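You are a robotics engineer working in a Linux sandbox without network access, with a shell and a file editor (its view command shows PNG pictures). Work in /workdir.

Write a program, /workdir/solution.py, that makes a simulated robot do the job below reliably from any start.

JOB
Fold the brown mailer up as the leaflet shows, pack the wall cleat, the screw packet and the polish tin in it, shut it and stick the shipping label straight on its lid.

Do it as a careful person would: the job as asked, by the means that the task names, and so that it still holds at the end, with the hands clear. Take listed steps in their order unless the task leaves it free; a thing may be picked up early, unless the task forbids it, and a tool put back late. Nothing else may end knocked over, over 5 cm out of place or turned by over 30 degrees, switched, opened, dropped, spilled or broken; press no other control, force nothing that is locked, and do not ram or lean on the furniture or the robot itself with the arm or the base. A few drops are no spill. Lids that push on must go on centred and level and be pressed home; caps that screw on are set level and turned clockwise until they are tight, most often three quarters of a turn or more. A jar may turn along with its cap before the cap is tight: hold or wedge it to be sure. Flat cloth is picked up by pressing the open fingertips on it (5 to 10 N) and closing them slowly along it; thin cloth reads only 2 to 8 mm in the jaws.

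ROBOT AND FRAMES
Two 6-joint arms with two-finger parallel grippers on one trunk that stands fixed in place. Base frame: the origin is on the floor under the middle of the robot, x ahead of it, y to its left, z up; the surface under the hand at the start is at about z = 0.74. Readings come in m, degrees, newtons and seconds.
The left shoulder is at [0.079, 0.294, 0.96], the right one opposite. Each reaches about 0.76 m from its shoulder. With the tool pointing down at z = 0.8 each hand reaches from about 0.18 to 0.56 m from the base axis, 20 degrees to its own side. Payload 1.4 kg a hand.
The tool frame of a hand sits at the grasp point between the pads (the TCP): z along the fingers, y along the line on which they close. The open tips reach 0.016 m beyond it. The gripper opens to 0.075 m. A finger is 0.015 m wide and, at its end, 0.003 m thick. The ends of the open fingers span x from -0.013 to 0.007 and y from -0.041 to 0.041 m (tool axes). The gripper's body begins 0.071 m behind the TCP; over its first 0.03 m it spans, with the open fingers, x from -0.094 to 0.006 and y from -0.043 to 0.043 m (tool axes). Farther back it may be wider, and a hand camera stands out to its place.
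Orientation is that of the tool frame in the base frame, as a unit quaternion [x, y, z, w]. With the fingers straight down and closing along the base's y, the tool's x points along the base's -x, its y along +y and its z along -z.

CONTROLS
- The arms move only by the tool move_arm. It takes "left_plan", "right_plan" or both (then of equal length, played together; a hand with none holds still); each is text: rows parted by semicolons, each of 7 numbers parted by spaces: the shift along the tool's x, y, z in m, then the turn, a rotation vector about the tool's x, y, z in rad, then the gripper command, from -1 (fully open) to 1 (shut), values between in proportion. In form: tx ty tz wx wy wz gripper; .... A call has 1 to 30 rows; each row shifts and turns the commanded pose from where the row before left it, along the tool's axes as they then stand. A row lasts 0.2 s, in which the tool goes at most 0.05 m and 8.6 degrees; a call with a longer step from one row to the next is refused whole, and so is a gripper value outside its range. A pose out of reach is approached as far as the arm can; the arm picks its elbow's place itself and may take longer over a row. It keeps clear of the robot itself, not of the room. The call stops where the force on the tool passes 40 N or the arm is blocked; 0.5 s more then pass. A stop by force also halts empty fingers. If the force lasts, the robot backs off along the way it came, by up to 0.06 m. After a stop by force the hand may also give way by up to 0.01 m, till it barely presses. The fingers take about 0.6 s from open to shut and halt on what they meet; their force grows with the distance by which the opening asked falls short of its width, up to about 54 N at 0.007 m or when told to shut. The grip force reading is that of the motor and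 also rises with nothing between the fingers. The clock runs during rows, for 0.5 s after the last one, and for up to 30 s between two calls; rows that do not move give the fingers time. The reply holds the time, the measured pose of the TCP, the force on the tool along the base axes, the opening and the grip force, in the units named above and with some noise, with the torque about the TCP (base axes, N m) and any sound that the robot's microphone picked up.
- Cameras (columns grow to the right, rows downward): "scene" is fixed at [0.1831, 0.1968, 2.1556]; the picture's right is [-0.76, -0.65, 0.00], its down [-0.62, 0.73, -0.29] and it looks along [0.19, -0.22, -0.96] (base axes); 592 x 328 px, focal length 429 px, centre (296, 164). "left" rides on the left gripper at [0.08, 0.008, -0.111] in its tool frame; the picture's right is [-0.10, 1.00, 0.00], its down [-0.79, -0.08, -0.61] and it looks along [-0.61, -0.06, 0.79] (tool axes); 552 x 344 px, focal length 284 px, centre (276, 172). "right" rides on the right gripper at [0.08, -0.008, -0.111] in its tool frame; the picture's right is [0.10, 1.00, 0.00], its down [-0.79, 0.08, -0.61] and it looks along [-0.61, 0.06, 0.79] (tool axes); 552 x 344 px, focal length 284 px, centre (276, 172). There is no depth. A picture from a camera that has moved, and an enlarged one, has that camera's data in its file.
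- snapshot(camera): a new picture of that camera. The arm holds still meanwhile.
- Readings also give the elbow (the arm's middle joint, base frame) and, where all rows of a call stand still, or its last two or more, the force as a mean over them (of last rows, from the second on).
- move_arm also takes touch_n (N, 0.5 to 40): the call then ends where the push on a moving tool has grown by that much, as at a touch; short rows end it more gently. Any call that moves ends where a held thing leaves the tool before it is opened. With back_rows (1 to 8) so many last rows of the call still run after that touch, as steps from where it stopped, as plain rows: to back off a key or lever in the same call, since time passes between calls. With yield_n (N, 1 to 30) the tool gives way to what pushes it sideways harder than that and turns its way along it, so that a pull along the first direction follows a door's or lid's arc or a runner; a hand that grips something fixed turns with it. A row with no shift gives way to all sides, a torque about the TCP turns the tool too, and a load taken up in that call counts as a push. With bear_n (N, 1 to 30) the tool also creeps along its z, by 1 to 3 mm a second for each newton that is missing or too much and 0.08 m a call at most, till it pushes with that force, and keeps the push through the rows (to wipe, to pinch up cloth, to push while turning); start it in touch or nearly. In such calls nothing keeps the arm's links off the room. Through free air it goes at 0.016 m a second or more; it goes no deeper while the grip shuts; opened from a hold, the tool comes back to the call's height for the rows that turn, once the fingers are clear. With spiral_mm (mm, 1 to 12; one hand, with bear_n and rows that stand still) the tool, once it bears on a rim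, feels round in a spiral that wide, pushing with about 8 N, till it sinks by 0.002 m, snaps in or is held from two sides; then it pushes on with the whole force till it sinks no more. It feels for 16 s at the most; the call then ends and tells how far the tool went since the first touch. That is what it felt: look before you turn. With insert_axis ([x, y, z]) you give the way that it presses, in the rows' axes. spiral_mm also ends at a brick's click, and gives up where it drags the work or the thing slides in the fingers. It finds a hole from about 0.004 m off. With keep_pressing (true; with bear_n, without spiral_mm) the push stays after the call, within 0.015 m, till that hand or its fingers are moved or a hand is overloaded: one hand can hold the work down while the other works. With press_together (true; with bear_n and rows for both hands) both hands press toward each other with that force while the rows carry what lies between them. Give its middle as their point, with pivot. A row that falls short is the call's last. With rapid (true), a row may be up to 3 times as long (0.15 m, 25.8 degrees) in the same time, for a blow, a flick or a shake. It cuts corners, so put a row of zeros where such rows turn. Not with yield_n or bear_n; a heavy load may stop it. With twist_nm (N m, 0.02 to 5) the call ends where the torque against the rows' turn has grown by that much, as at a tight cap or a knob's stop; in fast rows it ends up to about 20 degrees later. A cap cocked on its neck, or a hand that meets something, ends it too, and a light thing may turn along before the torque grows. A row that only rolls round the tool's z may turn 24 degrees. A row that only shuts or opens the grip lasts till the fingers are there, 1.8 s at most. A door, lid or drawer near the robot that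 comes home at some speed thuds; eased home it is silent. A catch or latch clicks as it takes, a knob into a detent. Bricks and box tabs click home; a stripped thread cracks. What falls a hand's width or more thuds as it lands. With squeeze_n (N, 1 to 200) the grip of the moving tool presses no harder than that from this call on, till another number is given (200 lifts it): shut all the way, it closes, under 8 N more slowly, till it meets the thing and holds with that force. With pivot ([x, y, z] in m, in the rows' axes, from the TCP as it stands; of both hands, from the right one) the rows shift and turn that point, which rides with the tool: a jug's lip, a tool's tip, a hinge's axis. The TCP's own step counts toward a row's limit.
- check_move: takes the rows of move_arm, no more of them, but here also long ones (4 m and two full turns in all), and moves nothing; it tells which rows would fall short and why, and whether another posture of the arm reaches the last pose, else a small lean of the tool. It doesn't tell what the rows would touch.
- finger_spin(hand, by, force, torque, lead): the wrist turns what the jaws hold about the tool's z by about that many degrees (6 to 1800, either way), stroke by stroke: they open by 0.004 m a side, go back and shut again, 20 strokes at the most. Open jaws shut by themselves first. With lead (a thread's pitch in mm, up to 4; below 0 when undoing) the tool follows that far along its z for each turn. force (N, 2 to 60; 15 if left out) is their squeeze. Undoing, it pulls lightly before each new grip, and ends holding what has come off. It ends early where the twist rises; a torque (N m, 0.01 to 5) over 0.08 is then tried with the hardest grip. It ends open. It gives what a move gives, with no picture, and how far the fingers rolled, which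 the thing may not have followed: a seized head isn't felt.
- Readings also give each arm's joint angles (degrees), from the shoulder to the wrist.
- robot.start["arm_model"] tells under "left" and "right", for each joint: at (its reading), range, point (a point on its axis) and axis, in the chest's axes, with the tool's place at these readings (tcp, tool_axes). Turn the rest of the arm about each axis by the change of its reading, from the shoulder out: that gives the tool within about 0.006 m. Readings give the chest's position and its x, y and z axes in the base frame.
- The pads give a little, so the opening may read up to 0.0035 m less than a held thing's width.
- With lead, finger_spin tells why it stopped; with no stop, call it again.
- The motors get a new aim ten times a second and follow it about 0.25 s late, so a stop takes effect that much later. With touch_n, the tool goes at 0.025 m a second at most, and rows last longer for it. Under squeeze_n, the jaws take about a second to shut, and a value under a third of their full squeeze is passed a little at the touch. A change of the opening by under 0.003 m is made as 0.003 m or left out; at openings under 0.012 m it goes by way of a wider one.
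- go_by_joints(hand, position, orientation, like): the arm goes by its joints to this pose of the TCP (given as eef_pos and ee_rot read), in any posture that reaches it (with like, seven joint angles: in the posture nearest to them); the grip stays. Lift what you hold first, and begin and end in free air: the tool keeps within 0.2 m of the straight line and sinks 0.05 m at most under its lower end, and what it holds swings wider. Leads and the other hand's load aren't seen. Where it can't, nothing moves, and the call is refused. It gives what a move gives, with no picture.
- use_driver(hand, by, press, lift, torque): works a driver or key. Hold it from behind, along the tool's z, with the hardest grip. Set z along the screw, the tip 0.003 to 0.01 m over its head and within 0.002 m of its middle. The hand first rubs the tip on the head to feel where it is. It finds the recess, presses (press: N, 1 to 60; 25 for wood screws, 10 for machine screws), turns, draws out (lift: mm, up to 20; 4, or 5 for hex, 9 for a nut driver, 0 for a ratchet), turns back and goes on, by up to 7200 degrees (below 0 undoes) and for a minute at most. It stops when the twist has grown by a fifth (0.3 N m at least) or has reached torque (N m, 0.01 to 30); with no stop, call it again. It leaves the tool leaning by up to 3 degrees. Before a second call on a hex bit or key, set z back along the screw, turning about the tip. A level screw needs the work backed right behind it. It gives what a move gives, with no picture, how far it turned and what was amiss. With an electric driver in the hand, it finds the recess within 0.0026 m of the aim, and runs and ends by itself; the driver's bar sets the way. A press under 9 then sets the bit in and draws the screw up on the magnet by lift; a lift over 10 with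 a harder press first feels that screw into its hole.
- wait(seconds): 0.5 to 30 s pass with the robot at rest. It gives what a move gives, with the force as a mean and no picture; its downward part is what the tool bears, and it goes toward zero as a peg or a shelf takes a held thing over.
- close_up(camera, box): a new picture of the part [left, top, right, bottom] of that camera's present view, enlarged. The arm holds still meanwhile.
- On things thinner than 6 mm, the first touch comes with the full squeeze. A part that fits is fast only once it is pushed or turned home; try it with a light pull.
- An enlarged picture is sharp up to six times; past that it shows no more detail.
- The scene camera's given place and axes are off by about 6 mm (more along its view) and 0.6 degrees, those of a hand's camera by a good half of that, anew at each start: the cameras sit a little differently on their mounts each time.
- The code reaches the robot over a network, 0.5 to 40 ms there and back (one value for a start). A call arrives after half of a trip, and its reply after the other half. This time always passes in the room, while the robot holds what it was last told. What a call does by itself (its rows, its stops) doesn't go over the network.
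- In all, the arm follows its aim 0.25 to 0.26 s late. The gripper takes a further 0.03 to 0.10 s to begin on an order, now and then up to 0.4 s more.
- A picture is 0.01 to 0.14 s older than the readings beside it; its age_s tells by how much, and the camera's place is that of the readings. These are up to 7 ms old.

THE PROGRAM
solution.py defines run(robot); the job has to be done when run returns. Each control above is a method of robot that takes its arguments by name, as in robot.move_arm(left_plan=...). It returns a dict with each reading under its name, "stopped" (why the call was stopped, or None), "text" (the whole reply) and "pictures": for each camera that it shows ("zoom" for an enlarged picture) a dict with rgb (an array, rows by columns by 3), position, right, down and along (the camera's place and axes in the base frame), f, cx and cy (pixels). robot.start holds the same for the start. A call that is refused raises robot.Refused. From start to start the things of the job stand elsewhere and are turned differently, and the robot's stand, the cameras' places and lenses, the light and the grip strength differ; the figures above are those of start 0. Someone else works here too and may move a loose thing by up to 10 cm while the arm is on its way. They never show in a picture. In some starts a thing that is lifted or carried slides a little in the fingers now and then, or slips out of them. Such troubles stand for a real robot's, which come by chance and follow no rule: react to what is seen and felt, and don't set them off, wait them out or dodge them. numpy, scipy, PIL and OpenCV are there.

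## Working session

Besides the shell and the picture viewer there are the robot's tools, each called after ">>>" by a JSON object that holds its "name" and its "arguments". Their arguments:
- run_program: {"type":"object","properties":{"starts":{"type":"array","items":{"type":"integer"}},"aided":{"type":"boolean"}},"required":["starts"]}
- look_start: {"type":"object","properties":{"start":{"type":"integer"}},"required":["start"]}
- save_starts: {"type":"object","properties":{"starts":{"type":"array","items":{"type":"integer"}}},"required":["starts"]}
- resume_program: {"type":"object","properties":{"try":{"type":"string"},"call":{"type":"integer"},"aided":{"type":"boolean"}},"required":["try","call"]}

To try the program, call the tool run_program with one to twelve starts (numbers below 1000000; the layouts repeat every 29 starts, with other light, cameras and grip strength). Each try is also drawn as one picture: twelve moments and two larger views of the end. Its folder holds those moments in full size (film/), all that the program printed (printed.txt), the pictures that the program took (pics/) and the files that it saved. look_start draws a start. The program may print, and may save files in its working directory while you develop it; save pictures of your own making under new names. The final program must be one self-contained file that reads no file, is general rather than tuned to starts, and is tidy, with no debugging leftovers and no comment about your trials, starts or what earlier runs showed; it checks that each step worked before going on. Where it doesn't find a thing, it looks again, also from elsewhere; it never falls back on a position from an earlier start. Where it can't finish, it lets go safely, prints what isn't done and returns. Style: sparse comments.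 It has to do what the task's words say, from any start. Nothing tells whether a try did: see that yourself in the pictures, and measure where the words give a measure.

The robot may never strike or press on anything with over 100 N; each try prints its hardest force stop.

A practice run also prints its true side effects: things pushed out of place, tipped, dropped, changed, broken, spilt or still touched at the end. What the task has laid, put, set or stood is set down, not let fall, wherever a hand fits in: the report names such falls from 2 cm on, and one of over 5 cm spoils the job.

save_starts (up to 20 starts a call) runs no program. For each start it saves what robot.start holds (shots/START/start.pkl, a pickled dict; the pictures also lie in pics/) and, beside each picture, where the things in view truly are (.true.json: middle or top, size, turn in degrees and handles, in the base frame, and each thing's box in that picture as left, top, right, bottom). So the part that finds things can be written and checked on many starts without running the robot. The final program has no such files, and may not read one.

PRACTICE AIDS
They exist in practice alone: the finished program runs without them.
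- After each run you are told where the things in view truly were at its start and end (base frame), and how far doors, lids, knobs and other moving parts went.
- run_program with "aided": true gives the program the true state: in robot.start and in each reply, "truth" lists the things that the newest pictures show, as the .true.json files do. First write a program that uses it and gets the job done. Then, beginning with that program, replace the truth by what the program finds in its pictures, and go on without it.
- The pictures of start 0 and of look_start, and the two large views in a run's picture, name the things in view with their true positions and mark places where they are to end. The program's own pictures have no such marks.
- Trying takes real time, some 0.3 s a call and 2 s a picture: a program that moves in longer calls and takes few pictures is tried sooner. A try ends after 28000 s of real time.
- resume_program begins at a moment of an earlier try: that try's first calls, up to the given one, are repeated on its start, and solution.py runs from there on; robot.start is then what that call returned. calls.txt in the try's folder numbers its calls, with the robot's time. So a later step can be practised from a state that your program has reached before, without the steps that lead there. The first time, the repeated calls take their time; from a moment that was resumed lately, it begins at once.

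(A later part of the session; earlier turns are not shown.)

```bash
cd /workdir && cat src/a_geom.py src/b_arm.py src/c_mailer.py; sed -n '/^class Bench/,$p' src/d_vision.py; cat src/d_wares.py
```

```text
"""Folds a roll-end mailer, packs it, shuts it and labels it with two arms."""
import heapq
import itertools
import re

import cv2
import numpy as np
from scipy.ndimage import map_coordinates
from scipy.optimize import least_squares
from scipy.spatial.transform import Rotation

MM = 0.001
TABLE = 0.74
HANDS = ('left', 'right')
SIDE = {'left': 1, 'right': -1}
OTHER = {'left': 'right', 'right': 'left'}
EX, EY, EZ = np.eye(3)


class Trouble(Exception):
    """A step did not work."""


def vec(*values):
    return np.array(values, float)


def norm(v):
    return float(np.linalg.norm(v))


def unit(v):
    return np.asarray(v, float) / norm(v)


def cosd(a):
    return np.cos(np.radians(a))


def sind(a):
    return np.sin(np.radians(a))


def wrap(degrees, period=360):
    return (degrees + period / 2) % period - period / 2


def rot(rotvec):
    return cv2.Rodrigues(np.asarray(rotvec, float))[0]


def rotvec(matrix):
    return Rotation.from_matrix(matrix).as_rotvec()


def turn(axis, degrees):
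    return rot(unit(axis) * np.radians(degrees))


def pose(R=None, p=(0, 0, 0)):
    T = np.eye(4)
    T[:3, 3] = p
    if R is not None:
        T[:3, :3] = R
    return T


def inv(T):
    return pose(T[:3, :3].T, -T[:3, :3].T @ T[:3, 3])


def apply(T, points):
    return np.asarray(points, float) @ T[:3, :3].T + T[:3, 3]


def about(point, axis, degrees):
    R = turn(axis, degrees)
    return pose(R, point - R @ point)


def shifted(T, d):
    return pose(T[:3, :3], T[:3, 3] + d)


def nudge(x):
    return pose(rot(x[3:6]), x[:3])


def gap(A, B):
    """Shift and rotation vector that lead from pose A to pose B, in A's axes."""
    D = inv(A) @ B
    return np.r_[D[:3, 3], rotvec(D[:3, :3])]


def blend(A, B, t):
    R = A[:3, :3] @ rot(t * rotvec(A[:3, :3].T @ B[:3, :3]))
    return pose(R, A[:3, 3] + t * (B[:3, 3] - A[:3, 3]))


def axes(z, x):
    z = unit(z)
    x = unit(np.asarray(x, float) - z * np.dot(x, z))
    return np.c_[x, np.cross(z, x), z]


def on_table(x, y, yaw):
    return pose(turn(EZ, yaw), (x, y, TABLE))


def flat(points, z=0.0):
    return np.c_[points, np.full(len(points), z)]


def heading(T):
    return float(np.degrees(np.arctan2(T[1, 0], T[0, 0])))


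# ---------------------------------------------------------------- arms

TIP = vec(0, 0, 16) * MM
CORNER = vec(5, 0, 16) * MM  # where leaning fingertips touch
JAW = 0.075
MOVING = [0, 1, 3, 4, 5, 6]


FINGER = np.array([(x, y, z) for z in np.linspace(16, -55, 9) for y in (0, 2.5 + (16 - z) / 4)
                   for x in np.linspace(np.interp(-z, (-16, 35, 55), (-6, -58, -94)), 6, 4)]) * MM
PALM = np.array([(x, y, z) for x in np.linspace(-94, 6, 5) for y in np.linspace(-45, 45, 4) for z in (-64, -95)]
                + [(x, y, z) for x in (35, 65, 95) for y in (-21, 21) for z in (-96, -126)]) * MM


def tool(R, at, point=TIP):
    """The hand's pose with axes R that puts its given point at a place."""
    return pose(R, np.asarray(at, float) - R @ point)


class Arm:
    """Closed-form kinematics of one arm, with the offsets of its joint readings."""

    def __init__(self, hand, start):
        model = start['arm_model'][hand]
        points = np.array(model['point'])[MOVING] + start['chest position']
        self.hand, self.side = hand, SIDE[hand]
        self.limits = np.radians(np.array(model['range'])[MOVING])
        self.base = vec(points[0, 0], points[0, 1], points[1, 2])
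        self.offset = np.zeros(6)
        self.shift = np.zeros(3)
        self.mount = np.eye(4)

    SHOULDER, UPPER, FORE, WRIST = 0.02, 0.264, vec(0.245, 0.06), 0.074
    HAND = vec(0.044, 0, 0.1663)
    STIFFNESS = vec(200, 250, 200, 16, 16, 9)
    HOME = np.radians((0, 20, 88, 72, 90, 0))

    def chain(self, q):
        """Tool pose and the places of shoulder, elbow, wrist pitch and wrist yaw."""
        R1 = rot(EZ * (-self.side * q[0]))
        shoulder = self.base + R1[:, 0] * self.SHOULDER
        elbow = shoulder + R1 @ vec(np.sin(q[1]), 0, np.cos(q[1])) * self.UPPER
        R3 = R1 @ rot(EY * (q[1] + q[2] - np.pi / 2))
        pitch = elbow + R3 @ vec(self.FORE[0], 0, self.FORE[1])
        R4 = R3 @ rot(EY * q[3])
        wrist = pitch + R4[:, 0] * self.WRIST
        R = R4 @ rot(EZ * (self.side * (q[4] - np.pi / 2))) @ rot(EX * (-self.side * q[5])) @ np.c_[-EZ, EY, EX]
        return pose(R, wrist + R @ self.HAND), (shoulder, elbow, pitch, wrist), R4

    def forward(self, q):
        return self.chain(q)[0]

    def inverse(self, T):
        """Joint angles for a pose, and how far inside their ranges they are (degrees)."""
        R = T[:3, :3]
        w = T[:3, 3] - R @ self.HAND - self.base
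        yaw = np.arctan2(w[1], w[0])
        R = rot(-EZ * yaw) @ R
        pitch = np.pi / 2 + np.arctan2(-R[0, 2], -R[2, 2])
        swing = np.arcsin(np.clip(R[1, 2], -1, 1))
        rest = rot(-EZ * swing) @ rot(-EY * pitch) @ R
        roll = np.arctan2(rest[2, 1], rest[1, 1])
        x = np.hypot(w[0], w[1]) - self.SHOULDER - self.WRIST * np.cos(pitch)
        z = w[2] + self.WRIST * np.sin(pitch)
        fore, reach = norm(self.FORE), np.hypot(x, z)
        c = (reach ** 2 - self.UPPER ** 2 - fore ** 2) / (2 * self.UPPER * fore)
        bend = np.arccos(np.clip(c, -1, 1))
        q1 = np.arctan2(x, z) - np.arctan2(fore * np.sin(bend), self.UPPER + fore * np.cos(bend))
        q2 = bend + np.arctan2(self.FORE[1], self.FORE[0])
        q = vec(-self.side * yaw, q1, q2, pitch - q1 - q2 + np.pi / 2,
                np.pi / 2 + self.side * swing, -self.side * roll)
        room = np.minimum(q - self.offset - self.limits[:, 0], self.limits[:, 1] - q + self.offset).min()
        return q, float(np.degrees(min(room, 0.6 * (bend - 0.15) - max(c - 1, 0))))

    def adjust(self, offset, shift, mount):
        """Takes over a calibration; in the home posture the wrist's offsets turn the hand without shifting it."""
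        bent = self.forward(self.HOME + offset * (0, 0, 0, 1, 1, 1))
        self.offset, self.shift, self.mount = offset.copy(), shift + (self.forward(self.HOME) - bent)[:3, 3], nudge(mount)

    def to_true(self, T):
        return shifted(self.forward(self.inverse(T)[0] + self.offset), self.shift)

    def to_read(self, T):
        return self.forward(self.inverse(shifted(T, -self.shift))[0] - self.offset)

    def room(self, T):
        return self.inverse(T)[1]

    def eased(self, T):
        """The pose leaned outward about the fingertips, where that keeps the wrist off its stop and the elbow bent."""
        tip = apply(T, TIP)
        for lean in range(20):
            leaned = about(tip, unit(np.cross(tip - self.base, EZ)), lean) @ T
            q = self.inverse(leaned)[0] - self.offset
            if q[3] < self.limits[3, 1] - np.radians(4) and q[2] > np.radians(32):
                return leaned
        return T

    def pushing(self, T, force, point=TIP):
        """The pose to ask of the soft joints so that the hand, standing at T, pushes with a force."""
        q = self.inverse(T)[0]
        here = apply(self.forward(q), point)
        torque = [(apply(self.forward(q + d), point) - here) @ force / 1e-5 for d in np.eye(6) * 1e-5]
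        return self.forward(q + torque / self.STIFFNESS)

    def spheres(self, T, jaw):
        """Centres and radii that stand for the hand, the wrist and the forearm."""
        _, (_, elbow, pitch, wrist), R = self.chain(self.inverse(T)[0])
        hand = np.vstack([(FINGER + EY * jaw / 2) * (1, s, 1) for s in (-1, 1)] + [PALM])
        links = np.vstack([np.linspace(elbow, pitch, 7), np.linspace(pitch, wrist + T[:3, 2] * 0.05, 5),
                           wrist + R[:, 2] * 0.04, wrist + R[:, 2] * 0.075])
        return np.vstack([apply(T, hand), links]), np.r_[np.zeros(len(hand)), np.full(len(links), 0.035)]

# ---------------------------------------------------------------- the mailer's shape

CARD = 3 * MM


def both_sides(half):
    return half + [(-x, y) for x, y in half[::-1]]


def blank_panels():
    """name: (parent, hinge point, hinge axis, outline). x runs to the right, y to the lid; mm."""
    panels = {
        'floor': (None, (0, 0), (1, 0), both_sides([(103.3, -65.6), (103.3, 65.6)])),
        'front': ('floor', (0, -65.6), (-1, 0), both_sides([(100.4, -134.3), (100.4, -65.6)])),
        'back': ('floor', (0, 65.6), (1, 0), both_sides([(100.4, 65.6), (100.4, 134.5)])),
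        'lid': ('back', (0, 134.5), (1, 0), both_sides([(92.4, 134.5), (92.4, 262.4)])),
        'tuck': ('lid', (0, 262.4), (1, 0), both_sides(
            [(87.5, 262.4), (87.5, 303), (85.8, 311.5), (81, 318.8), (74, 323.7), (65.5, 325.4)])),
    }
    ear = [(100.4, 69), (157.5, 69), (161.5, 73), (161.5, 117), (137, 130.4), (100.4, 132.7)]
    sided = {
        'outer': ('floor', 103.3, [(103.3, -66.8), (172.4, -66.8), (172.4, 66.8), (103.3, 66.8)]),
        'top': ('outer', 172.4, [(172.4, -62.6), (179.1, -62.4), (179.1, 62.4), (172.4, 62.6)]),
        'inner': ('top', 179.1, [(179.1, -62.4), (246.4, -60), (246.4, -48), (249.4, -46), (249.4, -24),
                                 (246.4, -22), (246.4, 22), (249.4, 24), (249.4, 46), (246.4, 48),
                                 (246.4, 60), (179.1, 62.4)]),
        'back ear': ('back', 100.4, ear),
        'front ear': ('front', 100.4, [(x, -y) for x, y in ear[::-1]]),
        'wing': ('lid', 92.4, [(92.4, 138), (103, 139.8), (112, 143.5), (121, 149.8), (130, 158.5), (138, 168.5),
                               (145, 179.5), (152, 191.5), (152, 234.8), (92.4, 255.5)]),
    }
    for name, (parent, x, outline) in sided.items():
        for hand in HANDS:
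            s = -SIDE[hand]
            panels[f'{hand} {name}'] = (f'{hand} {parent}' if parent in sided else parent, (s * x, 0), (0, -s),
                                        [(s * u, v) for u, v in outline][::s])
    return {name: (parent, vec(*point, 1.5) * MM, vec(*axis, 0), np.array(outline, float) * MM)
            for name, (parent, point, axis, outline) in panels.items()}


PANELS = blank_panels()
NAMES = list(PANELS)
FORMED = {'front': 88, 'back': 89} | {f'{hand} {part}': angle for hand in HANDS for part, angle in (
    ('front ear', 90), ('back ear', 90), ('outer', 90), ('top', 80), ('inner', 100))}


def side_wall(hand, rolled=True):
    return {f'{hand} {part}': FORMED[f'{hand} {part}'] * rolled for part in ('outer', 'top', 'inner')}


def inside(outline, points):
    """Which of the 2-D points lie within a polygon."""
    a, b = outline, np.roll(outline, -1, 0)
    x, y = points[..., 0, None], points[..., 1, None]
    spans = (a[:, 1] > y) != (b[:, 1] > y)
    cross = a[:, 0] + (y - a[:, 1]) * (b[:, 0] - a[:, 0]) / (b[:, 1] - a[:, 1] + 1e-12)
    return (spans & (x < cross)).sum(-1) % 2 == 1


def distance_to(outline, points):
    """How far 2-D points lie outside a polygon."""
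    a, d = outline, np.roll(outline, -1, 0) - outline
    t = np.clip(((points[:, None] - a) * d).sum(-1) / (d * d).sum(-1), 0, 1)
    return np.linalg.norm(points[:, None] - a - t[..., None] * d, axis=-1).min(1) * ~inside(outline, points)


def rim_samples(step=4 * MM):
    """Points on the cut edges: panel index, place and outward normal in the flat blank."""
    index, places, normals = [], [], []
    for k, name in enumerate(NAMES):
        outline = PANELS[name][3]
        for a, b in zip(outline, np.roll(outline, -1, 0)):
            if norm(b - a) < 5 * MM:
                continue
            count, along = max(1, int(norm(b - a) / step)), unit(b - a)
            for t in (np.arange(count) + 0.5) / count:
                index.append(k)
                places.append(np.r_[a + t * (b - a), CARD / 2])
                normals.append((along[1], -along[0], 0))
    return np.array(index), np.array(places), np.array(normals)


RIM_PANEL, RIM, RIM_OUT = rim_samples()


class Mailer:
    """Where the mailer's floor lies and how far each panel is folded (degrees)."""

    def __init__(self, place, angles=None):
        self.place = place
        self.angles = dict.fromkeys(NAMES, 0.0) | (angles or {})

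    def folded(self, angles):
        return Mailer(self.place, self.angles | angles)

    def frames(self):
        frames = {}
        for name, (parent, point, axis, _) in PANELS.items():
            frames[name] = frames[parent] @ about(point, axis, self.angles[name]) if parent else self.place
        return frames

    def corners(self):
        return {name: apply(frame, flat(PANELS[name][3], CARD / 2)) for name, frame in self.frames().items()}

    def at(self, x, y, z=0.0, panel='floor'):
        frame = self.place if panel == 'floor' else self.frames()[panel]
        return apply(frame, vec(x, y, z) * MM)

    def way(self, x, y, z=0.0):
        return self.place[:3, :3] @ vec(x, y, z)

    def clearance(self, centres, radii):
        """The least room between spheres and the panels that stand up."""
        least = np.inf
        for name, frame in self.frames().items():
            if frame[2, 2] < 0.95:
                p = apply(inv(frame), centres)
                least = min(least, (np.hypot(distance_to(PANELS[name][3], p[:, :2]), p[:, 2] - CARD / 2) - radii).min())
        return least - CARD / 2

    def hidden(self, eye, points, frames, but=None):
        """Which points have card between them and the eye."""
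        covered = np.zeros(len(points), bool)
        for k, name in enumerate(NAMES):
            back = inv(frames[name])
            e, p = apply(back, eye), apply(back, points)
            t = (CARD / 2 - e[2]) / (p[:, 2] - e[2] + 1e-12)
            before = (t > 0) & ((1 - t) * np.linalg.norm(p - e, axis=1) > 2 * MM)
            if but is not None:
                before &= but != k
            covered[before] |= inside(PANELS[name][3], (e + t[:, None] * (p - e))[before, :2])
        return covered



ITEMS = {'wall cleat': (44, 130), 'screw packet': (48, 70), 'polish tin': (52, 52)}
THICK = 16 * MM


def item_outline(name):
    """Corners of an item's foot; x runs across its narrow side."""
    a, b = vec(*ITEMS[name]) * MM / 2
    if a == b:
        return np.array([(a * cosd(t), a * sind(t), 0) for t in range(0, 360, 15)])
    return vec((a, b, 0), (-a, b, 0), (-a, -b, 0), (a, -b, 0))


def item_mask(view, name):
    warm, yellow = view.warm, view.yellow
    mask = {'wall cleat': (warm > 0.27) & (yellow > 0.3 * warm) & (yellow < 0.85 * warm),
            'screw packet': yellow < -0.18,
            'polish tin': (warm > 0.35) & (yellow < 0.25 * warm)}[name].astype(np.uint8)
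    kernel = np.ones((3, 3), np.uint8)
    return cv2.morphologyEx(cv2.morphologyEx(mask, cv2.MORPH_CLOSE, kernel), cv2.MORPH_OPEN, kernel)


def hull(points):
    return cv2.convexHull(np.float32(points))[:, 0]


def find_item(view, name, bench):
    """The pose of an item that lies flat on the table and how well its shape fits (0 to 1), or None."""
    foot = item_outline(name)
    corners = np.vstack([foot, foot + EZ * THICK])
    area = cv2.contourArea(np.float32(foot[:, :2]))
    best = (None, 0)
    for contour in cv2.findContours(item_mask(view, name), cv2.RETR_EXTERNAL, cv2.CHAIN_APPROX_NONE)[0]:
        pixels = hull(contour[:, 0] + 0.5)
        if len(pixels) < 4 or view.rays(pixels)[:, 2].max() > -0.1:
            continue
        ground = np.float32(view.on_level(pixels, TABLE + THICK / 2)[:, :2])
        if not 0.6 < cv2.contourArea(ground) / area < 2.2:
            continue
        centre, (w, h), yaw = cv2.minAreaRect(ground)
        rim = np.concatenate([np.linspace(a, b, 1 + int(norm(b - a) / 2), endpoint=False)
                              for a, b in zip(pixels, np.roll(pixels, -1, 0))])

        def placed(x):
            return pose(turn(EZ, x[2]), (x[0] * MM, x[1] * MM, TABLE))

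        def misfit(x):
            shape = hull(view.project(apply(placed(x), corners)))
            return [cv2.pointPolygonTest(shape, (float(u), float(v)), True) - 0.5 for u, v in rim]

        x = vec(centre[0] / MM, centre[1] / MM, yaw + 90 * (w > h))
        x += least_squares(lambda d: misfit(x + d - 100), np.full(3, 100.0), diff_step=1e-3, loss='soft_l1').x - 100
        shape = hull(view.project(apply(placed(x), corners)))
        common = cv2.intersectConvexConvex(shape, pixels)[0]
        overlap = common / (cv2.contourArea(shape) + cv2.contourArea(pixels) - common)
        if overlap > best[1] and bench.holds(placed(x)):
            best = (placed(x), overlap)
    return best
```

```bash
cd /workdir && cat src/d_vision.py; cat /tmp/a1.py; cat tools/lib.py
```

```text
# ---------------------------------------------------------------- seeing

MAT = vec(77, 90, 81)  # the colour to which the table's green mat is balanced


def greenness(rgb):
    return 1 - (rgb[..., 0] + rgb[..., 2] + 4) / (2 * rgb[..., 1] + 4)


def balance(rgb):
    """Channel gains that take out a camera's colour cast, or None where it sees too little of the mat."""
    smooth = cv2.GaussianBlur(rgb.astype(np.float32), (0, 0), 2)
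    mat = smooth[(greenness(smooth) > 0.08) & (smooth[..., 1] > 0.5 * np.median(smooth[..., 1]))]
    return MAT / np.median(mat, 0) if len(mat) > 4000 else None


class View:
    """A picture with its camera's pose T (columns: right, down, along)."""

    def __init__(self, picture, gain=None):
        self.rgb = picture['rgb'].astype(np.float32) * np.float32(1 if gain is None else gain)
        self.f, self.centre = picture['f'], vec(picture['cx'], picture['cy'])
        u, _, vt = np.linalg.svd(np.c_[picture['right'], picture['down'], picture['along']])
        self.given = pose(u @ vt, picture['position'])
        self.T = self.given
        self.size = vec(*self.rgb.shape[1::-1])
        smooth = cv2.GaussianBlur(self.rgb, (0, 0), 0.7)
        self.light = smooth.mean(2)
        self.warm = (smooth[..., 0] - smooth[..., 1]) / (self.light + 10)
        self.yellow = (smooth[..., 1] - smooth[..., 2]) / (self.light + 10)
        self.green = greenness(cv2.GaussianBlur(self.rgb, (0, 0), 1.2))

    def project(self, points, T=None):
        d = apply(inv(self.T if T is None else T), points)
        return self.centre + self.f * d[..., :2] / np.maximum(d[..., 2:], 1e-3)

    def rays(self, pixels):
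        d = (np.asarray(pixels, float) - self.centre) / self.f
        return np.concatenate([d, np.ones(d.shape[:-1] + (1,))], -1) @ self.T[:3, :3].T

    def on_level(self, pixels, z):
        d = self.rays(pixels)
        return self.T[:3, 3] + d * ((z - self.T[2, 3]) / d[..., 2:])

    def sample(self, image, pixels, outside=np.nan):
        return map_coordinates(image, [pixels[..., 1] - 0.5, pixels[..., 0] - 0.5], order=1, cval=outside)


def grid(low, high, step, z):
    x, y = np.meshgrid(np.arange(low[0], high[0], step), np.arange(low[1], high[1], step))
    return np.stack([x, y, np.full_like(x, z)], -1)


def stencil(outlines, yaw, step, half):
    shape = np.zeros((2 * half + 1,) * 2, np.uint8)
    for outline in outlines:
        corners = outline @ turn(EZ, yaw)[:2, :2].T / step + half
        cv2.fillPoly(shape, [np.round(corners * 16).astype(np.int32)], 1, shift=4)
    return shape.astype(np.float32)


def card_evidence(view, points):
    """1 where the picture shows card at these points, -1 where it shows the mat."""
    pixels = view.project(points)
    warm, yellow = view.sample(view.warm, pixels, 0), view.sample(view.yellow, pixels, 0)
    return np.float32((warm > 0.08) & (warm < 0.32) & (yellow > 0.1)) - (warm < -0.08)


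def shadows(view, mailer):
    """What each panel covers of the table for this camera, from the mailer's middle."""
    return {name: (view.on_level(view.project(corners), TABLE) - mailer.place[:3, 3])[:, :2]
            for name, corners in mailer.corners().items()}


def find_mailer(view, mailer, turns):
    """Best match of the mailer's shape, turned by one of these angles, to the card in view; and its score."""
    step, low, half = 4 * MM, vec(-0.3, -0.95), 100
    evidence = card_evidence(view, grid(low, (1.2, 0.85), step, TABLE))
    best = (None, -np.inf)
    for angle in turns:
        place = mailer.place @ pose(turn(EZ, angle))
        shape = stencil(shadows(view, Mailer(place, mailer.angles)).values(), 0, step, half)
        ring = cv2.dilate(shape, np.ones((9, 9), np.uint8)) - shape
        _, score, _, spot = cv2.minMaxLoc(cv2.matchTemplate(evidence, shape - ring, cv2.TM_CCORR))
        score /= shape.sum() + ring.sum()
        if score > best[1]:
            best = (Mailer(on_table(*(low + (vec(*spot) + half) * step), heading(place)), mailer.angles), score)
    return best


def fold_angle(view, mailer, name, angles):
    """The angle of a panel that best explains where card is seen; of equally good ones, the nearest to the expected."""
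    step, half = 2 * MM, 200
    evidence = card_evidence(view, grid((-half * step,) * 2, ((half + 0.5) * step,) * 2, step, 0) + mailer.place[:3, 3])
    evidence -= 0.4 * (evidence == 0)
    return max(angles, key=lambda angle: (stencil(shadows(view, mailer.folded({name: angle})).values(), 0, step, half)
                                          * evidence).sum() - 1.5 * abs(angle - mailer.angles[name]))


def rim_in_view(view, mailer, T):
    """The edge points that stand out against the background, and their outward normals."""
    frames = mailer.frames()
    stack = np.array([frames[name] for name in NAMES])[RIM_PANEL]
    points = np.einsum('nij,nj->ni', stack[:, :3, :3], RIM) + stack[:, :3, 3]
    out, up = np.einsum('nij,nj->ni', stack[:, :3, :3], RIM_OUT), stack[:, :3, 2]
    sight = T[:3, 3] - points
    lean = -np.sign((sight * out).sum(1) * (sight * up).sum(1))
    return points + up * (lean * CARD / 2)[:, None], out, up, frames


def edge_offsets(view, pixels, normals, span):
    """Along each normal, how far off the step from card colour to another lies, and its height."""
    s = np.arange(-span - 2, span + 2.01, 0.5)
    line = pixels[:, None] + s[:, None] * normals[:, None]
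    warm = view.sample(view.warm, line)
    lit = view.sample(view.light, line, 0) > 0.4 * np.percentile(view.light, 75)
    drop = np.nan_to_num(warm[:, :-4] - warm[:, 4:]) * (lit[:, :-4] & lit[:, 4:] & (warm[:, :-4] < 0.5))
    k, rows = np.clip(drop.argmax(1), 2, drop.shape[1] - 3), np.arange(len(pixels))
    near = np.stack([drop[rows, k + j] for j in range(-2, 3)], 1).clip(0) ** 2
    return s[2:-2][k] + 0.5 * (near @ np.arange(-2, 3)) / (near.sum(1) + 1e-9), drop[rows, k]


def fit_flat(views, mailer, spans, sd=(0.01, 0.05)):
    """Fits one camera's pose to the blank's outline: pose, its information matrix, points that fit."""
    T = start = views[0].T
    prior = np.diag(np.repeat(sd, 3) ** -2.0)
    flat = ~np.any([inside(panel[3], (RIM + 5 * MM * RIM_OUT)[:, :2]) for panel in PANELS.values()], 0)
    for span in spans:
        points, out, up, _ = rim_in_view(views[0], mailer, T)
        found = []
        for view in views:
            pixels = view.project(points, T)
            along = view.project(points + np.cross(up, out) * MM, T) - pixels
            normals = along[:, ::-1] * (1, -1) / (np.linalg.norm(along, axis=1)[:, None] + 1e-9)
            normals *= np.sign(((view.project(points + out * MM, T) - pixels) * normals).sum(1))[:, None]
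            offset, height = edge_offsets(view, pixels, normals, span)
            ok = flat & (height > 0.1)
            found.append((view, points[ok], normals[ok], ((pixels * normals).sum(1) + offset)[ok]))

        def misfit(T):
            return np.concatenate([(v.project(p, T) * n).sum(1) - aim for v, p, n, aim in found])

        for _ in range(4):
            r = misfit(T)
            J = np.stack([(misfit(T @ nudge(d)) - r) / 1e-5 for d in np.eye(6) * 1e-5], 1)
            w = 1 / (1 + (r / (0.15 * span)) ** 2) / (0.3 * span) ** 2
            info = J.T @ (J * w[:, None])
            T = T @ nudge(-np.linalg.solve(info + prior, J.T @ (w * r) + prior @ gap(start, T)))
    return T, info, int((np.abs(r) < 1).sum())


def fingertips(views):
    """Where a hand's camera sees the two open fingers' points, which stay dark in all of its views."""
    view, spots = views[0], []
    steady = np.percentile([view.light for view in views], 65, axis=0)
    for side in (-1, 1):
        point = vec(5, side * 38.3, 16) * MM
        pixel, behind = view.project(apply(view.hand, [point, point - EZ * 5 * MM + EY * side * MM]))
        scale = view.f / 284
        patch = pixel + grid((-32 * scale,) * 2, (32 * scale,) * 2, 0.25 * scale, 0)[..., :2]
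        light = view.sample(steady, patch, 255)
        dark = light < np.percentile(light, (2, 60)).mean()
        _, parts, stats, _ = cv2.connectedComponentsWithStats(np.uint8(dark))
        finger = patch[parts == 1 + stats[1:, cv2.CC_STAT_AREA].argmax()]
        depth = finger @ unit(pixel - behind)
        spots.append(finger[depth > depth.max() - 1.5 * scale].mean(0))
    return (np.array(spots) - view.centre) / view.f


def rim_points(mailer):
    frames = mailer.frames()
    stack = np.array([frames[name] for name in NAMES])[RIM_PANEL]
    return np.einsum('nij,nj->ni', stack[:, :3, :3], RIM) + stack[:, :3, 3]


def refit(views, mailer, free=(), spans=(20, 12, 6, 3, 2), sd=(0.01, 0.05, 15)):
    """Fits the mailer's place and the free panels' angles to its outline; also the share of it that fits."""
    spread = np.r_[sd[0], sd[0], sd[1], [sd[2]] * len(free)]

    def varied(x):
        return Mailer(mailer.place @ nudge(vec(x[0], x[1], 0, 0, 0, x[2])),
                      mailer.angles | {name: mailer.angles[name] + d for name, d in zip(free, x[3:])})

    x = np.zeros(len(spread))
    for span in spans:
        guess, found, expected = varied(x), [], 0
        for view in views:
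            points, out, up, frames = rim_in_view(view, guess, view.T)
            pixels = view.project(points)
            along = view.project(points + np.cross(up, out) * MM) - pixels
            normals = along[:, ::-1] * (1, -1) / (np.linalg.norm(along, axis=1)[:, None] + 1e-9)
            normals *= np.sign(((view.project(points + out * MM) - pixels) * normals).sum(1))[:, None]
            offset, height = edge_offsets(view, pixels, normals, span)
            eye = view.T[:3, 3]
            behind = view.on_level(pixels + normals * 4, TABLE - 5 * MM)
            ok = ~guess.hidden(eye, behind, frames)
            expected += ok.sum()
            ok &= height > 0.1
            found.append((view, ok, (points - rim_points(guess))[ok], normals[ok],
                          ((pixels * normals).sum(1) + offset)[ok]))

        def misfit(x):
            rim = rim_points(varied(x))
            return np.concatenate([(v.project(rim[ok] + d) * n).sum(1) - aim for v, ok, d, n, aim in found])

        for _ in range(3):
            r = misfit(x)
            J = np.stack([(misfit(x + d) - r) / 1e-3 for d in np.diag(spread) * 1e-3], 1)
            w = 1 / (1 + (r / (0.15 * span)) ** 2) / (0.3 * span) ** 2
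            x = x - spread * np.linalg.solve(J.T @ (J * w[:, None]) + np.eye(len(x)), J.T @ (w * r) + x / spread)
    return varied(x), (np.abs(r) < 1.2).sum() / (expected + 1)
exec(open('/workdir/tools/lib.py').read())
for run,name,pl,goal in (('093_start330','wall cleat',on_table(.3775,.3516,88),None),('093_start345','polish tin',on_table(.7147,.2428,91),None),('093_start325','screw packet',on_table(.685,.0805,176),None)):
    rig,st=loadck(f'/workdir/runs/{run}/ck_1.pkl')
    b=rig.bench; m=st['mailer']
    print(run,[round(v,3) for v in (b.front,b.back,b.left,b.right)], m.place[:2,3], heading(m.place), np.degrees(rig.arm['left'].offset), rig.arm['left'].base)
    for share in (0,-.3,.3,-.38,.38):
        p=apply(pl,vec(0,share*ITEMS[name][1]*MM,THICK))
        print('  ',share,p*1000,[[round(rig.ease('left',tool(leaning(yaw,lean),p,CORNER),m,0)) for lean in (3,15,27,39,46)] for yaw in (-20,-50,10,-80)])
import glob,pickle,json,sys,os
sys.path.insert(0,'/workdir/tools')
for _f in sorted(glob.glob('/workdir/src/[a-w]_*.py'))+['/workdir/src/x_dev.py']:
    exec(compile(open(_f).read(),_f,'exec'))
from mont import mont
def shot(n): return pickle.load(open('/workdir/shots/%d/start.pkl'%n,'rb'))
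def truth(n): return {t['name']:t for t in json.load(open(sorted(glob.glob('/workdir/shots/%d/pics/*scene*.true.json'%n))[0]))['things']}
def loadck(f):
    global STATE
    STATE=base64.b64encode(open(f,'rb').read()); return restore(None)
def loadpic(f):
    j=json.load(open(f.replace('.png','.json'))); j['rgb']=cv2.imread(f)[...,::-1].copy(); return j

# ---- offline collision model
def _seg(a,b,n): return np.linspace(np.array(a,float),np.array(b,float),n)
def _finger():
    P=[]
    for z in list(np.arange(16,-20,-4.0))+list(np.arange(-20,-65,-7.0)):
        xm=np.interp(-z,[-16,-8,0,12,24,35,42,49,54,64],[-6,-12,-22,-34,-46,-58,-68,-82,-94,-94]); t=np.interp(-z,[-16,55],[2.5,20])
        for x in np.linspace(xm,6,max(2,int((6-xm)/10)+1)):
            P+= [(x,0,z),(x,t,z)]
    return np.array(P)
FING=_finger()
BODY=np.array([(x,y,z) for x in np.linspace(-94,6,8) for y in np.linspace(-45,45,7) for z in (-64,-80,-95)]
  +[(-44+30*cosd(a),30*sind(a),z) for a in range(0,360,30) for z in (-105,-125,-145)]
  +[(80+a,b,-111+c) for a in (-15,15) for b in (-21,0,21) for c in (-15,15)]+[(x,y,-111) for x in range(-10,80,12) for y in (-6,6)],float)
def hand_pts(T,w,fingers=True):
    F=[FING*(1,s,1)+(0,s*w*500,0) for s in (-1,1)]
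    if fingers=='only': return apply(T,np.vstack(F)*MM)
    if not fingers: F=[f[f[:,2]<-20] for f in F]
    return apply(T,np.vstack(F+[BODY])*MM)
def arm_balls(arm,T):
    q,_=arm.inverse(arm.to_read(T)); _,(s,e,p,w),R4=arm.chain(q)
    C=np.vstack([_seg(e,p,7),_seg(p,w,3),w+R4[:,2]*0.04,w+R4[:,2]*0.075,w-R4[:,2]*0.02]); return C,np.r_[[0.035]*7,[0.038]*3,0.033,0.033,0.03]
def poly_dist(o,p):
    a,b=o,np.roll(o,-1,0); d=b-a
    t=np.clip(((p[:,None]-a)*d).sum(-1)/(d*d).sum(-1),0,1)
    return np.linalg.norm(p[:,None]-a-t[...,None]*d,axis=-1).min(1)*~inside(o,p)
def panel_gaps(m,P,r=0,names=None):
    fr=m.frames(); out={}
    for n in names or NAMES:
        q=apply(inv(fr[n]),P); out[n]=float((np.hypot(poly_dist(PANELS[n][3],q[:,:2]),q[:,2]-CARD/2)-CARD/2-r).min())*1000
    return out
def body_gap(P,r=0): return float((np.maximum(P[:,0]-0.162,P[:,2]-0.862)-r).min())*1000
def report(arm,T,w,m=None,skip=(),fingers=True):
    H=hand_pts(T,w,fingers); C,r=arm_balls(arm,T)
    o=dict(room=arm.room(arm.to_read(T)),table=min((hand_pts(T,w,False)[:,2]-TABLE).min(),(C[:,2]-r-TABLE).min())*1000,body=min(body_gap(H),body_gap(C[5:],r[5:])))
    if m is not None:
        names=[n for n in NAMES if n not in skip]
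        g=panel_gaps(m,H,names=names or ["floor"]); g2=panel_gaps(m,C,r,names=names or ["floor"]); g={k:min(g[k],g2[k]) for k in g}
        k=min(g,key=g.get); o[k]=g[k]
    return o
def fmt(o): return ' '.join('%s=%.0f'%kv for kv in o.items())
def arms_gap(arms,Ts,ws):
    S=[]
    for h in HANDS:
        H=hand_pts(Ts[h],ws[h]); C,r=arm_balls(arms[h],Ts[h]); S.append((np.vstack([H,C]),np.r_[np.zeros(len(H)),r]))
    from scipy.spatial.distance import cdist
    return float((cdist(S[0][0],S[1][0])-S[0][1][:,None]-S[1][1]).min())*1000
def draw(m,hands,eye,at,arms=None,f=700,size=(460,360),label=''):
    """hands: list of (hand,T,w); eye, at in mailer mm"""
    eye,at=m.at(*eye),m.at(*at); z=unit(at-eye); x=unit(np.cross(z,EZ if abs(z[2])<0.99 else m.way(0,1))); C=inv(pose(np.c_[x,np.cross(z,x),z],eye))
    im=np.full((size[1],size[0],3),(90,120,80),np.uint8); zb=np.full(im.shape[:2],0.0)
    U,V=np.meshgrid((np.arange(size[0])-size[0]/2)/f,(np.arange(size[1])-size[1]/2)/f)
    def face(P,col):
        q=apply(C,P); n=np.cross(q[1]-q[0],q[2]-q[0])
        for k in range(3,len(q)):
            if norm(n)<1e-9: n=np.cross(q[1]-q[0],q[k]-q[0])
        if norm(n)<1e-12 or q[:,2].min()<0.02: return
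        n=unit(n); px=np.round((q[:,:2]/q[:,2:]*f+np.array(size)/2)*16).astype(np.int32)
        mk=np.zeros(im.shape[:2],np.uint8); cv2.fillPoly(mk,[px],1,shift=4); cv2.polylines(mk,[px],True,2,shift=4)
        iz=(n[0]*U+n[1]*V+n[2])/(n@q[0]+1e-12); iz=np.clip(iz,1/q[:,2].max(),1/q[:,2].min()); ok=(mk>0)&(iz>zb-1e-4); zb[ok]=iz[ok]
        im[ok]=np.array(col)*(0.6+0.4*abs(n@unit((0.3,-0.5,-0.8)))); im[ok&(mk==2)]=np.array(col)*0.45
    def prism(T,A,B,col):
        A,B=apply(T,np.array(A,float)),apply(T,np.array(B,float)); face(A,col); face(B,col)
        for i in range(len(A)): face(np.array([A[i-1],A[i],B[i]]),col); face(np.array([A[i-1],B[i],B[i-1]]),col)
    def box(T,lo,hi,col): prism(T,*[[vec(x,y,z)*MM for x,y in ((lo[0],lo[1]),(hi[0],lo[1]),(hi[0],hi[1]),(lo[0],hi[1]))] for z in (lo[2],hi[2])],col)
    for n,T in m.frames().items():
        o=PANELS[n][3]
        for zz,col in ((0,(110,150,200)),(CARD,(130,190,235))): face(apply(T,np.c_[o,np.full(len(o),zz)]),col)
    for h,T,w in hands:
        col=(200,120,120) if h=='left' else (120,120,210)
        ol=[(6,16),(-6,16),(-22,0),(-58,-35),(-94,-54),(-94,-64),(6,-64)]
        for s in (-1,1): prism(T,[vec(x,s*w*500,z)*MM for x,z in ol],[vec(x,s*(w*500+2.5+(16-z)*17.5/71),z)*MM for x,z in ol],col)
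        box(T,(-94,-45,-95),(6,45,-64),col); box(T,(-70,-26,-190),(-18,26,-95),col); box(T,(66,-14,-125),(94,14,-97),(60,60,60)); box(T,(-18,-4,-115),(66,4,-107),(60,60,60))
    cv2.putText(im,label,(3,size[1]-5),cv2.FONT_HERSHEY_SIMPLEX,0.4,(255,255,255),1)
    return im
ARMS={h:Arm(h,shot(16)) for h in HANDS}

class Dry(Rig):
    """offline rig: prints least room and gaps per call"""
    def __init__(s,m=None,skip=(),quiet=False):
        s.arm={h:Arm(h,shot(16)) for h in HANDS}; s.aim={h:parked(h) for h in HANDS}; s.grip=dict.fromkeys(HANDS,-1.0); s.m=m; s.skip=skip; s.n=0; s.worst={}; s.quiet=quiet; s.shots=[]; s.bench=None
    def read(s,h): return s.aim[h]
    def force(s,h): return vec(0,0,getattr(s,"fz",18))
    def width(s,h): return (1-s.grip[h])/2*JAW
    def play(s,tracks,**o):
        W={}
        for k in range(max(map(len,tracks.values()))):
            ws={h:s.width(h) for h in HANDS}
            for h,t in tracks.items():
                s.aim[h]=t[k][0]; ws[h]=(1-t[k][1])/2*JAW
            r={}
            for h in tracks:
                r.update({h[0]+':'+a:b for a,b in report(s.arm[h],s.aim[h],ws[h],s.m,s.skip,fingers=False).items()})
            r['arms']=arms_gap(s.arm,s.aim,ws)
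            for a,b in r.items(): W[a]=min(W.get(a,1e9),b); s.worst[a]=min(s.worst.get(a,1e9),b)
        s.n+=1; s.shots.append([(h,s.aim[h].copy(),s.width(h)) for h in HANDS])
        bad={a:b for a,b in W.items() if b<(8 if 'room' in a else 20)}
        if bad and not s.quiet: print(' ',s.n,fmt(bad))
def dbg(*a,**k): pass
def dbl(*a,**k): pass
Dry.pause=lambda s,t:None
Dry.where=lambda s,h:s.goal(h)
def layout(n):
    s=shot(n); t=truth(n); p=s['pictures']['scene']; b=Bench([View(p,balance(p['rgb']))])
    for k in [n]+[k for k in map(int,os.listdir('/workdir/shots')) if k%29==n%29]:
        l=truth(k).get('shipping label')
        if l: break
    b.label=pose(turn(EZ,l['yaw']),l['centre']); m=t['brown mailer']
    b.items={k:on_table(*t[k]['centre'][:2],t[k]['yaw']+90*(t[k]['size'][0]>t[k]['size'][1])) for k in ITEMS if k in t}
    return b,Mailer(on_table(*m['centre'][:2],m['yaw'])),b.items
def dbg_note(*a,**k): pass
dbg_travel=dbg_seen=dbg_item=dbg_label=dbg_note
def overlay(v,m,col=(0,255,255)):
    im=np.ascontiguousarray(v.rgb.clip(0,255).astype(np.uint8)[...,::-1])
    for c in m.corners().values(): cv2.polylines(im,[np.round(v.project(c)*16).astype(np.int32)],True,col,1,cv2.LINE_AA,4)
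    return im
def pics(run,kind='zoom'): return sorted(glob.glob(f'/workdir/runs/{run}/pics/*_{kind}.png'))
def sview(rig,f):
    v=View(loadpic(f),rig.gain['scene']); v.T=rig.scene.T; return v
```

```bash
cd /workdir && cat src/i_shut.py src/j_label.py
```

```text
# ---------------------------------------------------------------- shutting

def grip_front(side):
    R = side.facing(40, 0, 88)
    side.go((side.tip(R, 130, -75, 130), 0.04), side.tip(R, 85, -66, 95))
    side.go(side.tip(R, 50, -65.6, 45), step=0.02, rest=1)
    side.go((side.tip(R, 50, -65.6, 45), 0), rest=4)
    expect_layers(side, 1, 'the front wall')


def crease_tuck(rig, mailer):
    """Holds the tuck and swings the lid back under it, which folds it further than the wrist could."""
    side, other = Side(rig, mailer, 'right'), Side(rig, mailer, 'left')
    grip_front(other)
    anchor = rig.goal('left')

    def pinch(lid, tuck, u=24, y=287, jaw=0):
        bent = Side(rig, mailer.folded({'lid': lid, 'tuck': tuck}), 'right')
        return astride(bent, 'tuck', u, y, 1.5 + jaw / 2, 1.5 - jaw / 2, 35)

    def bend(*stages):
        pushes = [mailer.way(0, cosd(lid), sind(lid)) * force for lid, _, force in stages]
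        rig.move({'right': [rig.arm['right'].pushing(pinch(*stage[:2])[0], push) for stage, push in zip(stages, pushes)],
                  'left': [rig.arm['left'].pushing(anchor, -push) for push in pushes]}, step=0.01, swing=5, rest=1)
        dbl(stages[-1], side, other)

    start = max(mailer.angles['lid'], 0) + 2, mailer.angles['tuck']
    side.go(pinch(*start, 135, 305, 55))
    side.go(pinch(*start, 70, 292, 55), pinch(*start, jaw=55), step=0.025, rest=1)
    side.go(pinch(*start), rest=4)
    expect_layers(side, 1, 'the tuck')
    bend((-5, 25, 0), (-12, 55, 1.5), (-22, 85, 2.5))
    bend((-35, 105, 3), (-45, 125, 3.5))
    bend((-52, 135, 4), (-57, 140, 4))
    rig.pause(SETTING)
    expect_layers(side, 1, 'the tuck')
    bend((-45, 127, 2), (-30, 110, 1), (-15, 95, 0), (-3, 84, -0.5))
    rig.pause(4)
    side.go(pinch(-3, 84, jaw=22), rest=2)
    side.go(pinch(-3, 84, 55, 342, 22), step=0.02)
    let_go(other, 0.035, 0.07)
    rig.move({hand: [parked(hand)] for hand in HANDS})


def shut_lid(rig, mailer):
    """The left hand brings the lid down from behind; the right one blocks the box, then keeps the tuck in."""
    left, right = Side(rig, mailer, 'left'), Side(rig, mailer, 'right')
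    extra = {hand: np.zeros(3) for hand in HANDS}
    held = {}

    def on_lid(lid, force, r=88):
        R = left.facing(np.interp(lid, (-20, 50), (32, 36)), np.interp(lid, (-20, 50), (8, -8)), 88)
        T = tool(R, mailer.folded({'lid': lid}).at(-10, 134.5 + r, -3, 'lid'))
        return T, mailer.way(0, -cosd(lid), -sind(lid)) * force

    def in_front(y, z, force=0, u=0):
        return right.tip(right.facing(3, 44, 88), u, y, z), mailer.way(0, force)

    def follow(**paths):
        """Plays the paths, then makes up for what the soft wrists give."""
        for _ in range(3):
            rig.move({hand: [shifted(rig.arm[hand].pushing(*stage), extra[hand]) for stage in path]
                      for hand, path in paths.items()}, step=0.008, rest=2)
            held.update({hand: path[-1] for hand, path in paths.items()})
            if rig.force('left')[2] > 14:
                raise Trouble('the lid is blocked')
            off = {hand: apply(T, TIP) - apply(rig.where(hand), TIP) for hand, (T, _) in held.items()}
            if max(map(norm, off.values())) < 4 * MM:
                break
            for hand in held:
                extra[hand] += 0.8 * off[hand]
            paths = {hand: [stage] for hand, stage in held.items()}
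        dbl('', right, left, extra)

    start = on_lid(-40, 0, 100)[0]
    rig.move({'left': [(shifted(start, mailer.way(-140, -20, 40) * MM), 0), shifted(start, EZ * 0.02), start],
              'right': [(in_front(-90, 130, u=160)[0], 0), in_front(-90, 90)[0], in_front(-88, 50, u=-8)[0]]}, rest=1)
    extra['right'] = settle(rig, 'right', in_front(-81, 47, u=-8)[0], 0, 3 * MM)
    follow(left=[on_lid(-20, 0, 105), on_lid(0, 1, 105), on_lid(20, 1.5, 100), on_lid(35, 2, 94), on_lid(52, 2.5)],
           right=[in_front(-73, 47, u=-8)])
    rig.pause(5)
    follow(right=[in_front(-80, 58), in_front(-95, 85), in_front(-95, 120), in_front(-72, 158)])
    follow(right=[in_front(-60, 135), in_front(-48, 107, 3)])
    follow(left=[on_lid(63, 3)], right=[in_front(-52, 87, 3)])
    follow(left=[on_lid(76, 3)], right=[in_front(-62, 85, 1.5)])
    right.go(in_front(-85, 105, u=45)[0], step=0.012)
    left.go(*[shifted(rig.arm['left'].pushing(*on_lid(*stage)), extra['left']) for stage in ((83, 4), (92, 8))], step=0.006)
    if apply(rig.where('left'), TIP)[2] > TABLE + 0.078:
        raise Trouble('the lid does not go all the way down')
    withdraw(rig, 'right')
    rig.pause(SETTING)
    dbl('', right, left, extra)
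    withdraw(rig, 'left')


def is_shut(rig, mailer):
    """Looks across the box from its side: no card may show where an open lid would be."""
    travel(rig, 'left', tool(leaning(-70, 15), mailer.at(-285, -70, 275), rig.arm['left'].camera[:3, 3]), None, JAW)
    view = rig.look('left')
    travel(rig, 'left', parked('left'))
    shows = [np.mean(card_evidence(view, np.array([mailer.folded({'lid': lid}).at(u, y, 0, 'lid') for u in (72, 86)
                                                   for y in (230, 242, 254)])) > 0) for lid in (0, 20, 40, 55, 70)]
    dbg_note('lid shows', *shows)
    return max(shows) < 0.6


# ---------------------------------------------------------------- labelling

LABEL_SPOT = pose(None, vec(20, 0, 69.5) * MM)
FOLD = -16.7  # where the label's free end bends (mm from its middle)
CREEP = 6 * MM  # how far the label's edge slides on before it sticks


class Pinch:
    """How the right hand holds the label's near end: its roll and sideways lean, and how deep the jaws take it (mm)."""

    def __init__(self, roll, lean):
        self.roll, self.lean, self.depth = roll, lean, 15

    def at(self, frame, slope, y, z, off=0):
        """The pose with the fingers sloping down toward a label's far end, their tips off mm above a place."""
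        R = frame[:3, :3] @ turn(EX, 90 - slope) @ turn(EY, self.lean) @ turn(EZ, self.roll) @ axes(-EZ, -EY)
        place = vec(np.clip(0.8 * self.lean, -28, 28), y + off * sind(slope), z + off * cosd(slope))
        return tool(R, apply(frame, place * MM))

    def lifting(self, label, slope):
        """Poses and jaw widths with which the lower finger lifts the label's free end until the jaws hold it."""
        wide = min((self.depth * sind(slope) + 10) / cosd(slope) + 2, 74)
        shallow = min(self.depth, (wide * cosd(slope) - 10) / sind(slope))  # keeps the upper finger off the feeder

        def jaws(share, jaw, off, back=0):
            angle, depth = slope * share, np.interp(share, (0.35, 0.8), (shallow, self.depth))
            y, z = vec(FOLD - back, 0) + (50 + FOLD) * vec(-cosd(angle), sind(angle)) + depth * vec(cosd(slope), -sind(slope))
            return self.at(label, slope, y, z, off * cosd(slope) + jaw / 2), jaw * MM

        return ([jaws(0, wide, 0, 8 + shallow * cosd(slope)), jaws(0, wide, 0)]
                + [jaws(share, np.interp(share, (0.4, 1), (wide, 12)), 3) for share in np.linspace(0.125, 1, 8)]
                + [jaws(1, jaw, 2.4) for jaw in (8, 4, 0)])

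    def bowed(self, frame, slope, share):
        """The pose that holds the label with its far end down, from flat (0) to just touching (1)."""
        low, free = vec(50 - FOLD, 0) + (50 + FOLD - self.depth) * vec(cosd(slope), sind(slope)), 100 - self.depth
        angle = np.interp(share, (0, 1), (np.degrees(np.arctan2(low[1], low[0])) + 2, hanging(slope)))
        reach = np.interp(share, (0, 0.5, 1), (norm(low), 0.3 * norm(low) + 0.7 * free, free))
        return self.at(frame, slope, 50 - reach * cosd(angle), reach * sind(angle))

    def leaving(self, frame, slope):
        return [self.at(frame, slope, y, z) for y, z in ((-42, 13), (-56, 10), (-70, 14), (-80, 45))]


def hanging(slope):
    return slope + 8 * cosd(slope)


def thumb(rig, frame, right):
    """The roomiest pose in which the left hand holds the laid label down beside the right hand, and its room."""
    options = [tool(leaning(yaw, lean), apply(frame, vec(x, 28, 0) * MM), CORNER)
               for yaw in range(-120, 1, 20) for lean in (25, 40) for x in (0, -20, 20)]
    rooms = [min(rig.ease('left', T, None, 0), apart(rig, T, right) - 10, 30) for T in options]
    return options[int(np.argmax(rooms))], max(rooms)


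def plan_label(rig, label, box, tried):
    """Chooses the pinch, the slopes to take and to lay the label at, its frame on the lid and the box's place."""
    def room(T, jaw, spare=0):
        return rig.ease('right', T, None, jaw, spare)

    takes = []
    for roll, lean, slope in itertools.product((90, -90), (0, 20, -20, -30, -40, -60), (35, 45, 55, 65, 70, 75)):
        pinch = Pinch(roll, lean)
        least = min(*[room(T, jaw, 12) for T, jaw in pinch.lifting(label, slope)[::3]],
                    room(shifted(pinch.bowed(label, slope, 1), EZ * 0.05), 0))
        if least > 9:
            takes.append((abs(slope - 42) + abs(lean) / 2 + 3 * max(20 - least, 0) + 12 * tried.count((roll, lean, slope)), pinch, slope))
    places = [(0, box)] + [(25 + abs(yaw + 90) / 4 + 100 * abs(y), on_table(x, box[1, 3] + y, yaw))
                           for x in (0.38, 0.43) for y in (0, -0.05) for yaw in (-90, -70, -50, -110)]
    lays = [(cost + abs(slope - 45) + flip / 4, slope, LABEL_SPOT @ pose(turn(EZ, flip)), place)
            for cost, place in places for slope in (45, 55, 65, 75) for flip in (0, 180)]
    for (_, pinch, take), (_, lay, spot, place) in sorted(itertools.product(takes, lays), key=lambda p: p[0][0] + p[1][0]):
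        frame = place @ spot
        low = pinch.bowed(frame, lay, 0)
        poses = [low, shifted(pinch.bowed(frame, lay, 1), EZ * 0.05)] + pinch.leaving(frame, lay)
        if all(room(T, 0.008) > 20 for T in poses) and thumb(rig, frame, low)[1] > 15:
            return pinch, take, lay, spot, place
    raise Trouble('the right hand cannot reach the label')


def take_label(rig, label, pinch, slope):
    """Peels the label off its feeder."""
    first, jaw = pinch.lifting(label, slope)[0]
    travel(rig, 'right', shifted(first, EZ * 0.04 - first[:3, 2] * 0.04), None, jaw)
    extra = settle(rig, 'right', shifted(first, EZ * 0.015), jaw, 3 * MM)
    seen, share = fit_label([rig.look('right')], label, vec(0.004, 0.004, 0.002, 0.005, 0.005, 0.02), (7, 4, 2, 1.5))
    dbg_note('close', share, gap(label, seen)[:3] * 1000, np.degrees(gap(label, seen)[3:]))
    if share < 0.25:
        raise Trouble('the label is no longer where it was')
    if share > 0.5:
        label = label @ nudge(gap(label, seen) * (1, 1, 1, 0, 0, 1))
    path = pinch.lifting(label, slope)
    extra = settle(rig, 'right', path[0][0], jaw, 1.2 * MM, extra)
    dbg_label(rig, 'ready', label)
    path = [(shifted(T, extra), jaw) for T, jaw in path]
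    rig.go('right', *path[1:6], step=0.003, rest=2)
    rig.go('right', *path[6:10], step=0.003, rest=2)
    try:
        rig.go('right', *path[10:], step=0.003, rest=2)
    except Trouble:
        rig.go('right', (rig.goal('right'), 0), rest=3)
    dbg_label(rig, 'pinched', label)
    if rig.width('right') > 8 * MM:
        raise Trouble('the label stands on edge between the jaws')
    rig.go('right', *[shifted(pinch.bowed(label, slope, share), extra) for share in (0.25, 0.5, 0.75, 1)], step=0.004, rest=1)
    rig.go('right', shifted(rig.goal('right'), EZ * 0.05), step=0.015)


def aim_label(rig, pinch, slope, frame):
    """Holds the label over a frame and sees how it sits in the jaws: the frame to steer by, or None where it does not show."""
    nominal = pinch.bowed(frame, slope, 1)
    travel(rig, 'right', shifted(nominal, EZ * 0.05))
    settle(rig, 'right', shifted(nominal, EZ * 0.02), 0, MM)
    hangs = tool(frame[:3, :3] @ turn(EX, -hanging(slope)), apply(frame, EY * 0.05), EY * 0.05)
    guess = rig.where('right') @ inv(nominal) @ hangs
    for look in (lambda: rig.zoom(apply(guess, flat(rectangle(LABEL))), 0.04), lambda: rig.look('left')):
        view, sd = look(), vec(0.008, 0.012, 0.0001, 0.03, 0.002, 0.06)
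        label, share = max((fit_label([view], guess @ pose(None, -EY * deeper), sd, (10, 6, 4, 2, 1.5)) for deeper in (0, 0.012)),
                           key=lambda fit: fit[1])
        slid = gap(guess, label)
        dbg_note('in hand', round(share, 2), slid[:3] * 1000, np.degrees(slid[3:]))
        if share > 0.55:
            pinch.depth = np.clip(pinch.depth - slid[1] / MM, 8, 32)
            return frame @ inv(nudge(slid * (1, 0, 0, 0, 0, 1)))
    return None


def hold_label(rig, frame):
    """Sets the left hand's fingertips on the laid part of the label."""
    T, _ = thumb(rig, frame, rig.where('right'))
    for above in (EZ * 0.02 - T[:3, 2] * 0.04, EZ * 0.02 + EY * 0.07):
        try:
            travel(rig, 'left', shifted(T, above), None, 0)
            rig.go('left', shifted(T, EZ * 0.012), step=0.015)
            rig.go('left', rig.arm['left'].pushing(T, -EZ * 6), step=0.005, rest=3)
            return
        except Trouble as trouble:
            dbg_note('thumb failed', trouble)
            rig.go('left', shifted(rig.where('left'), EY * 0.06 + EZ * 0.02), step=0.02)


def lay_label(rig, pinch, slope, frame, aim):
    """Rolls the held label on to the lid from its far edge, holds it down and slides the fingers out."""
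    aim = aim @ pose(None, -EY * CREEP)
    travel(rig, 'right', shifted(pinch.bowed(aim, slope, 1), EZ * 0.025))
    extra = settle(rig, 'right', shifted(pinch.bowed(aim, slope, 1), EZ * 0.012), 0, MM)
    rig.go('right', *[shifted(pinch.bowed(aim, slope, share), extra) for share in np.linspace(1, 0, 7)], step=0.004, rest=1)
    dbg_label(rig, 'laid', frame)
    hold_label(rig, frame)
    dbg_note('thumb', apply(inv(frame), apply(rig.where('left'), TIP)) * 1000, rig.force('left'))
    rig.go('right', (rig.goal('right'), 0.008), rest=3)
    rig.go('right', *[shifted(T, extra) for T in pinch.leaving(aim, slope)], step=0.004, rest=1)
    dbg_label(rig, 'left', frame)
    rig.go('left', shifted(rig.where('left'), EZ * 0.03), step=0.01)
    travel(rig, 'right', parked('right'), None, JAW)


def press_lid(rig, mailer, points):
    """Presses on the shut lid at some points about the label's middle (mm)."""
    spots = [tool(leaning(-50, 20), apply(mailer.place @ LABEL_SPOT, vec(x, y, 0) * MM), CORNER) for x, y in points]
    travel(rig, 'left', shifted(spots[0], EZ * 0.04), None, 0)
    for T in spots:
        above = shifted(T, EZ * 0.012)
        rig.go('left', above, rig.arm['left'].pushing(T, -EZ * 7), step=0.008, rest=2)
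        dbg_note('press', tipat(rig, mailer, 'left'), rig.force('left'))
        rig.go('left', above, step=0.01)
    rig.go('left', shifted(rig.goal('left'), EZ * 0.04))
    travel(rig, 'left', parked('left'), None, JAW)
```

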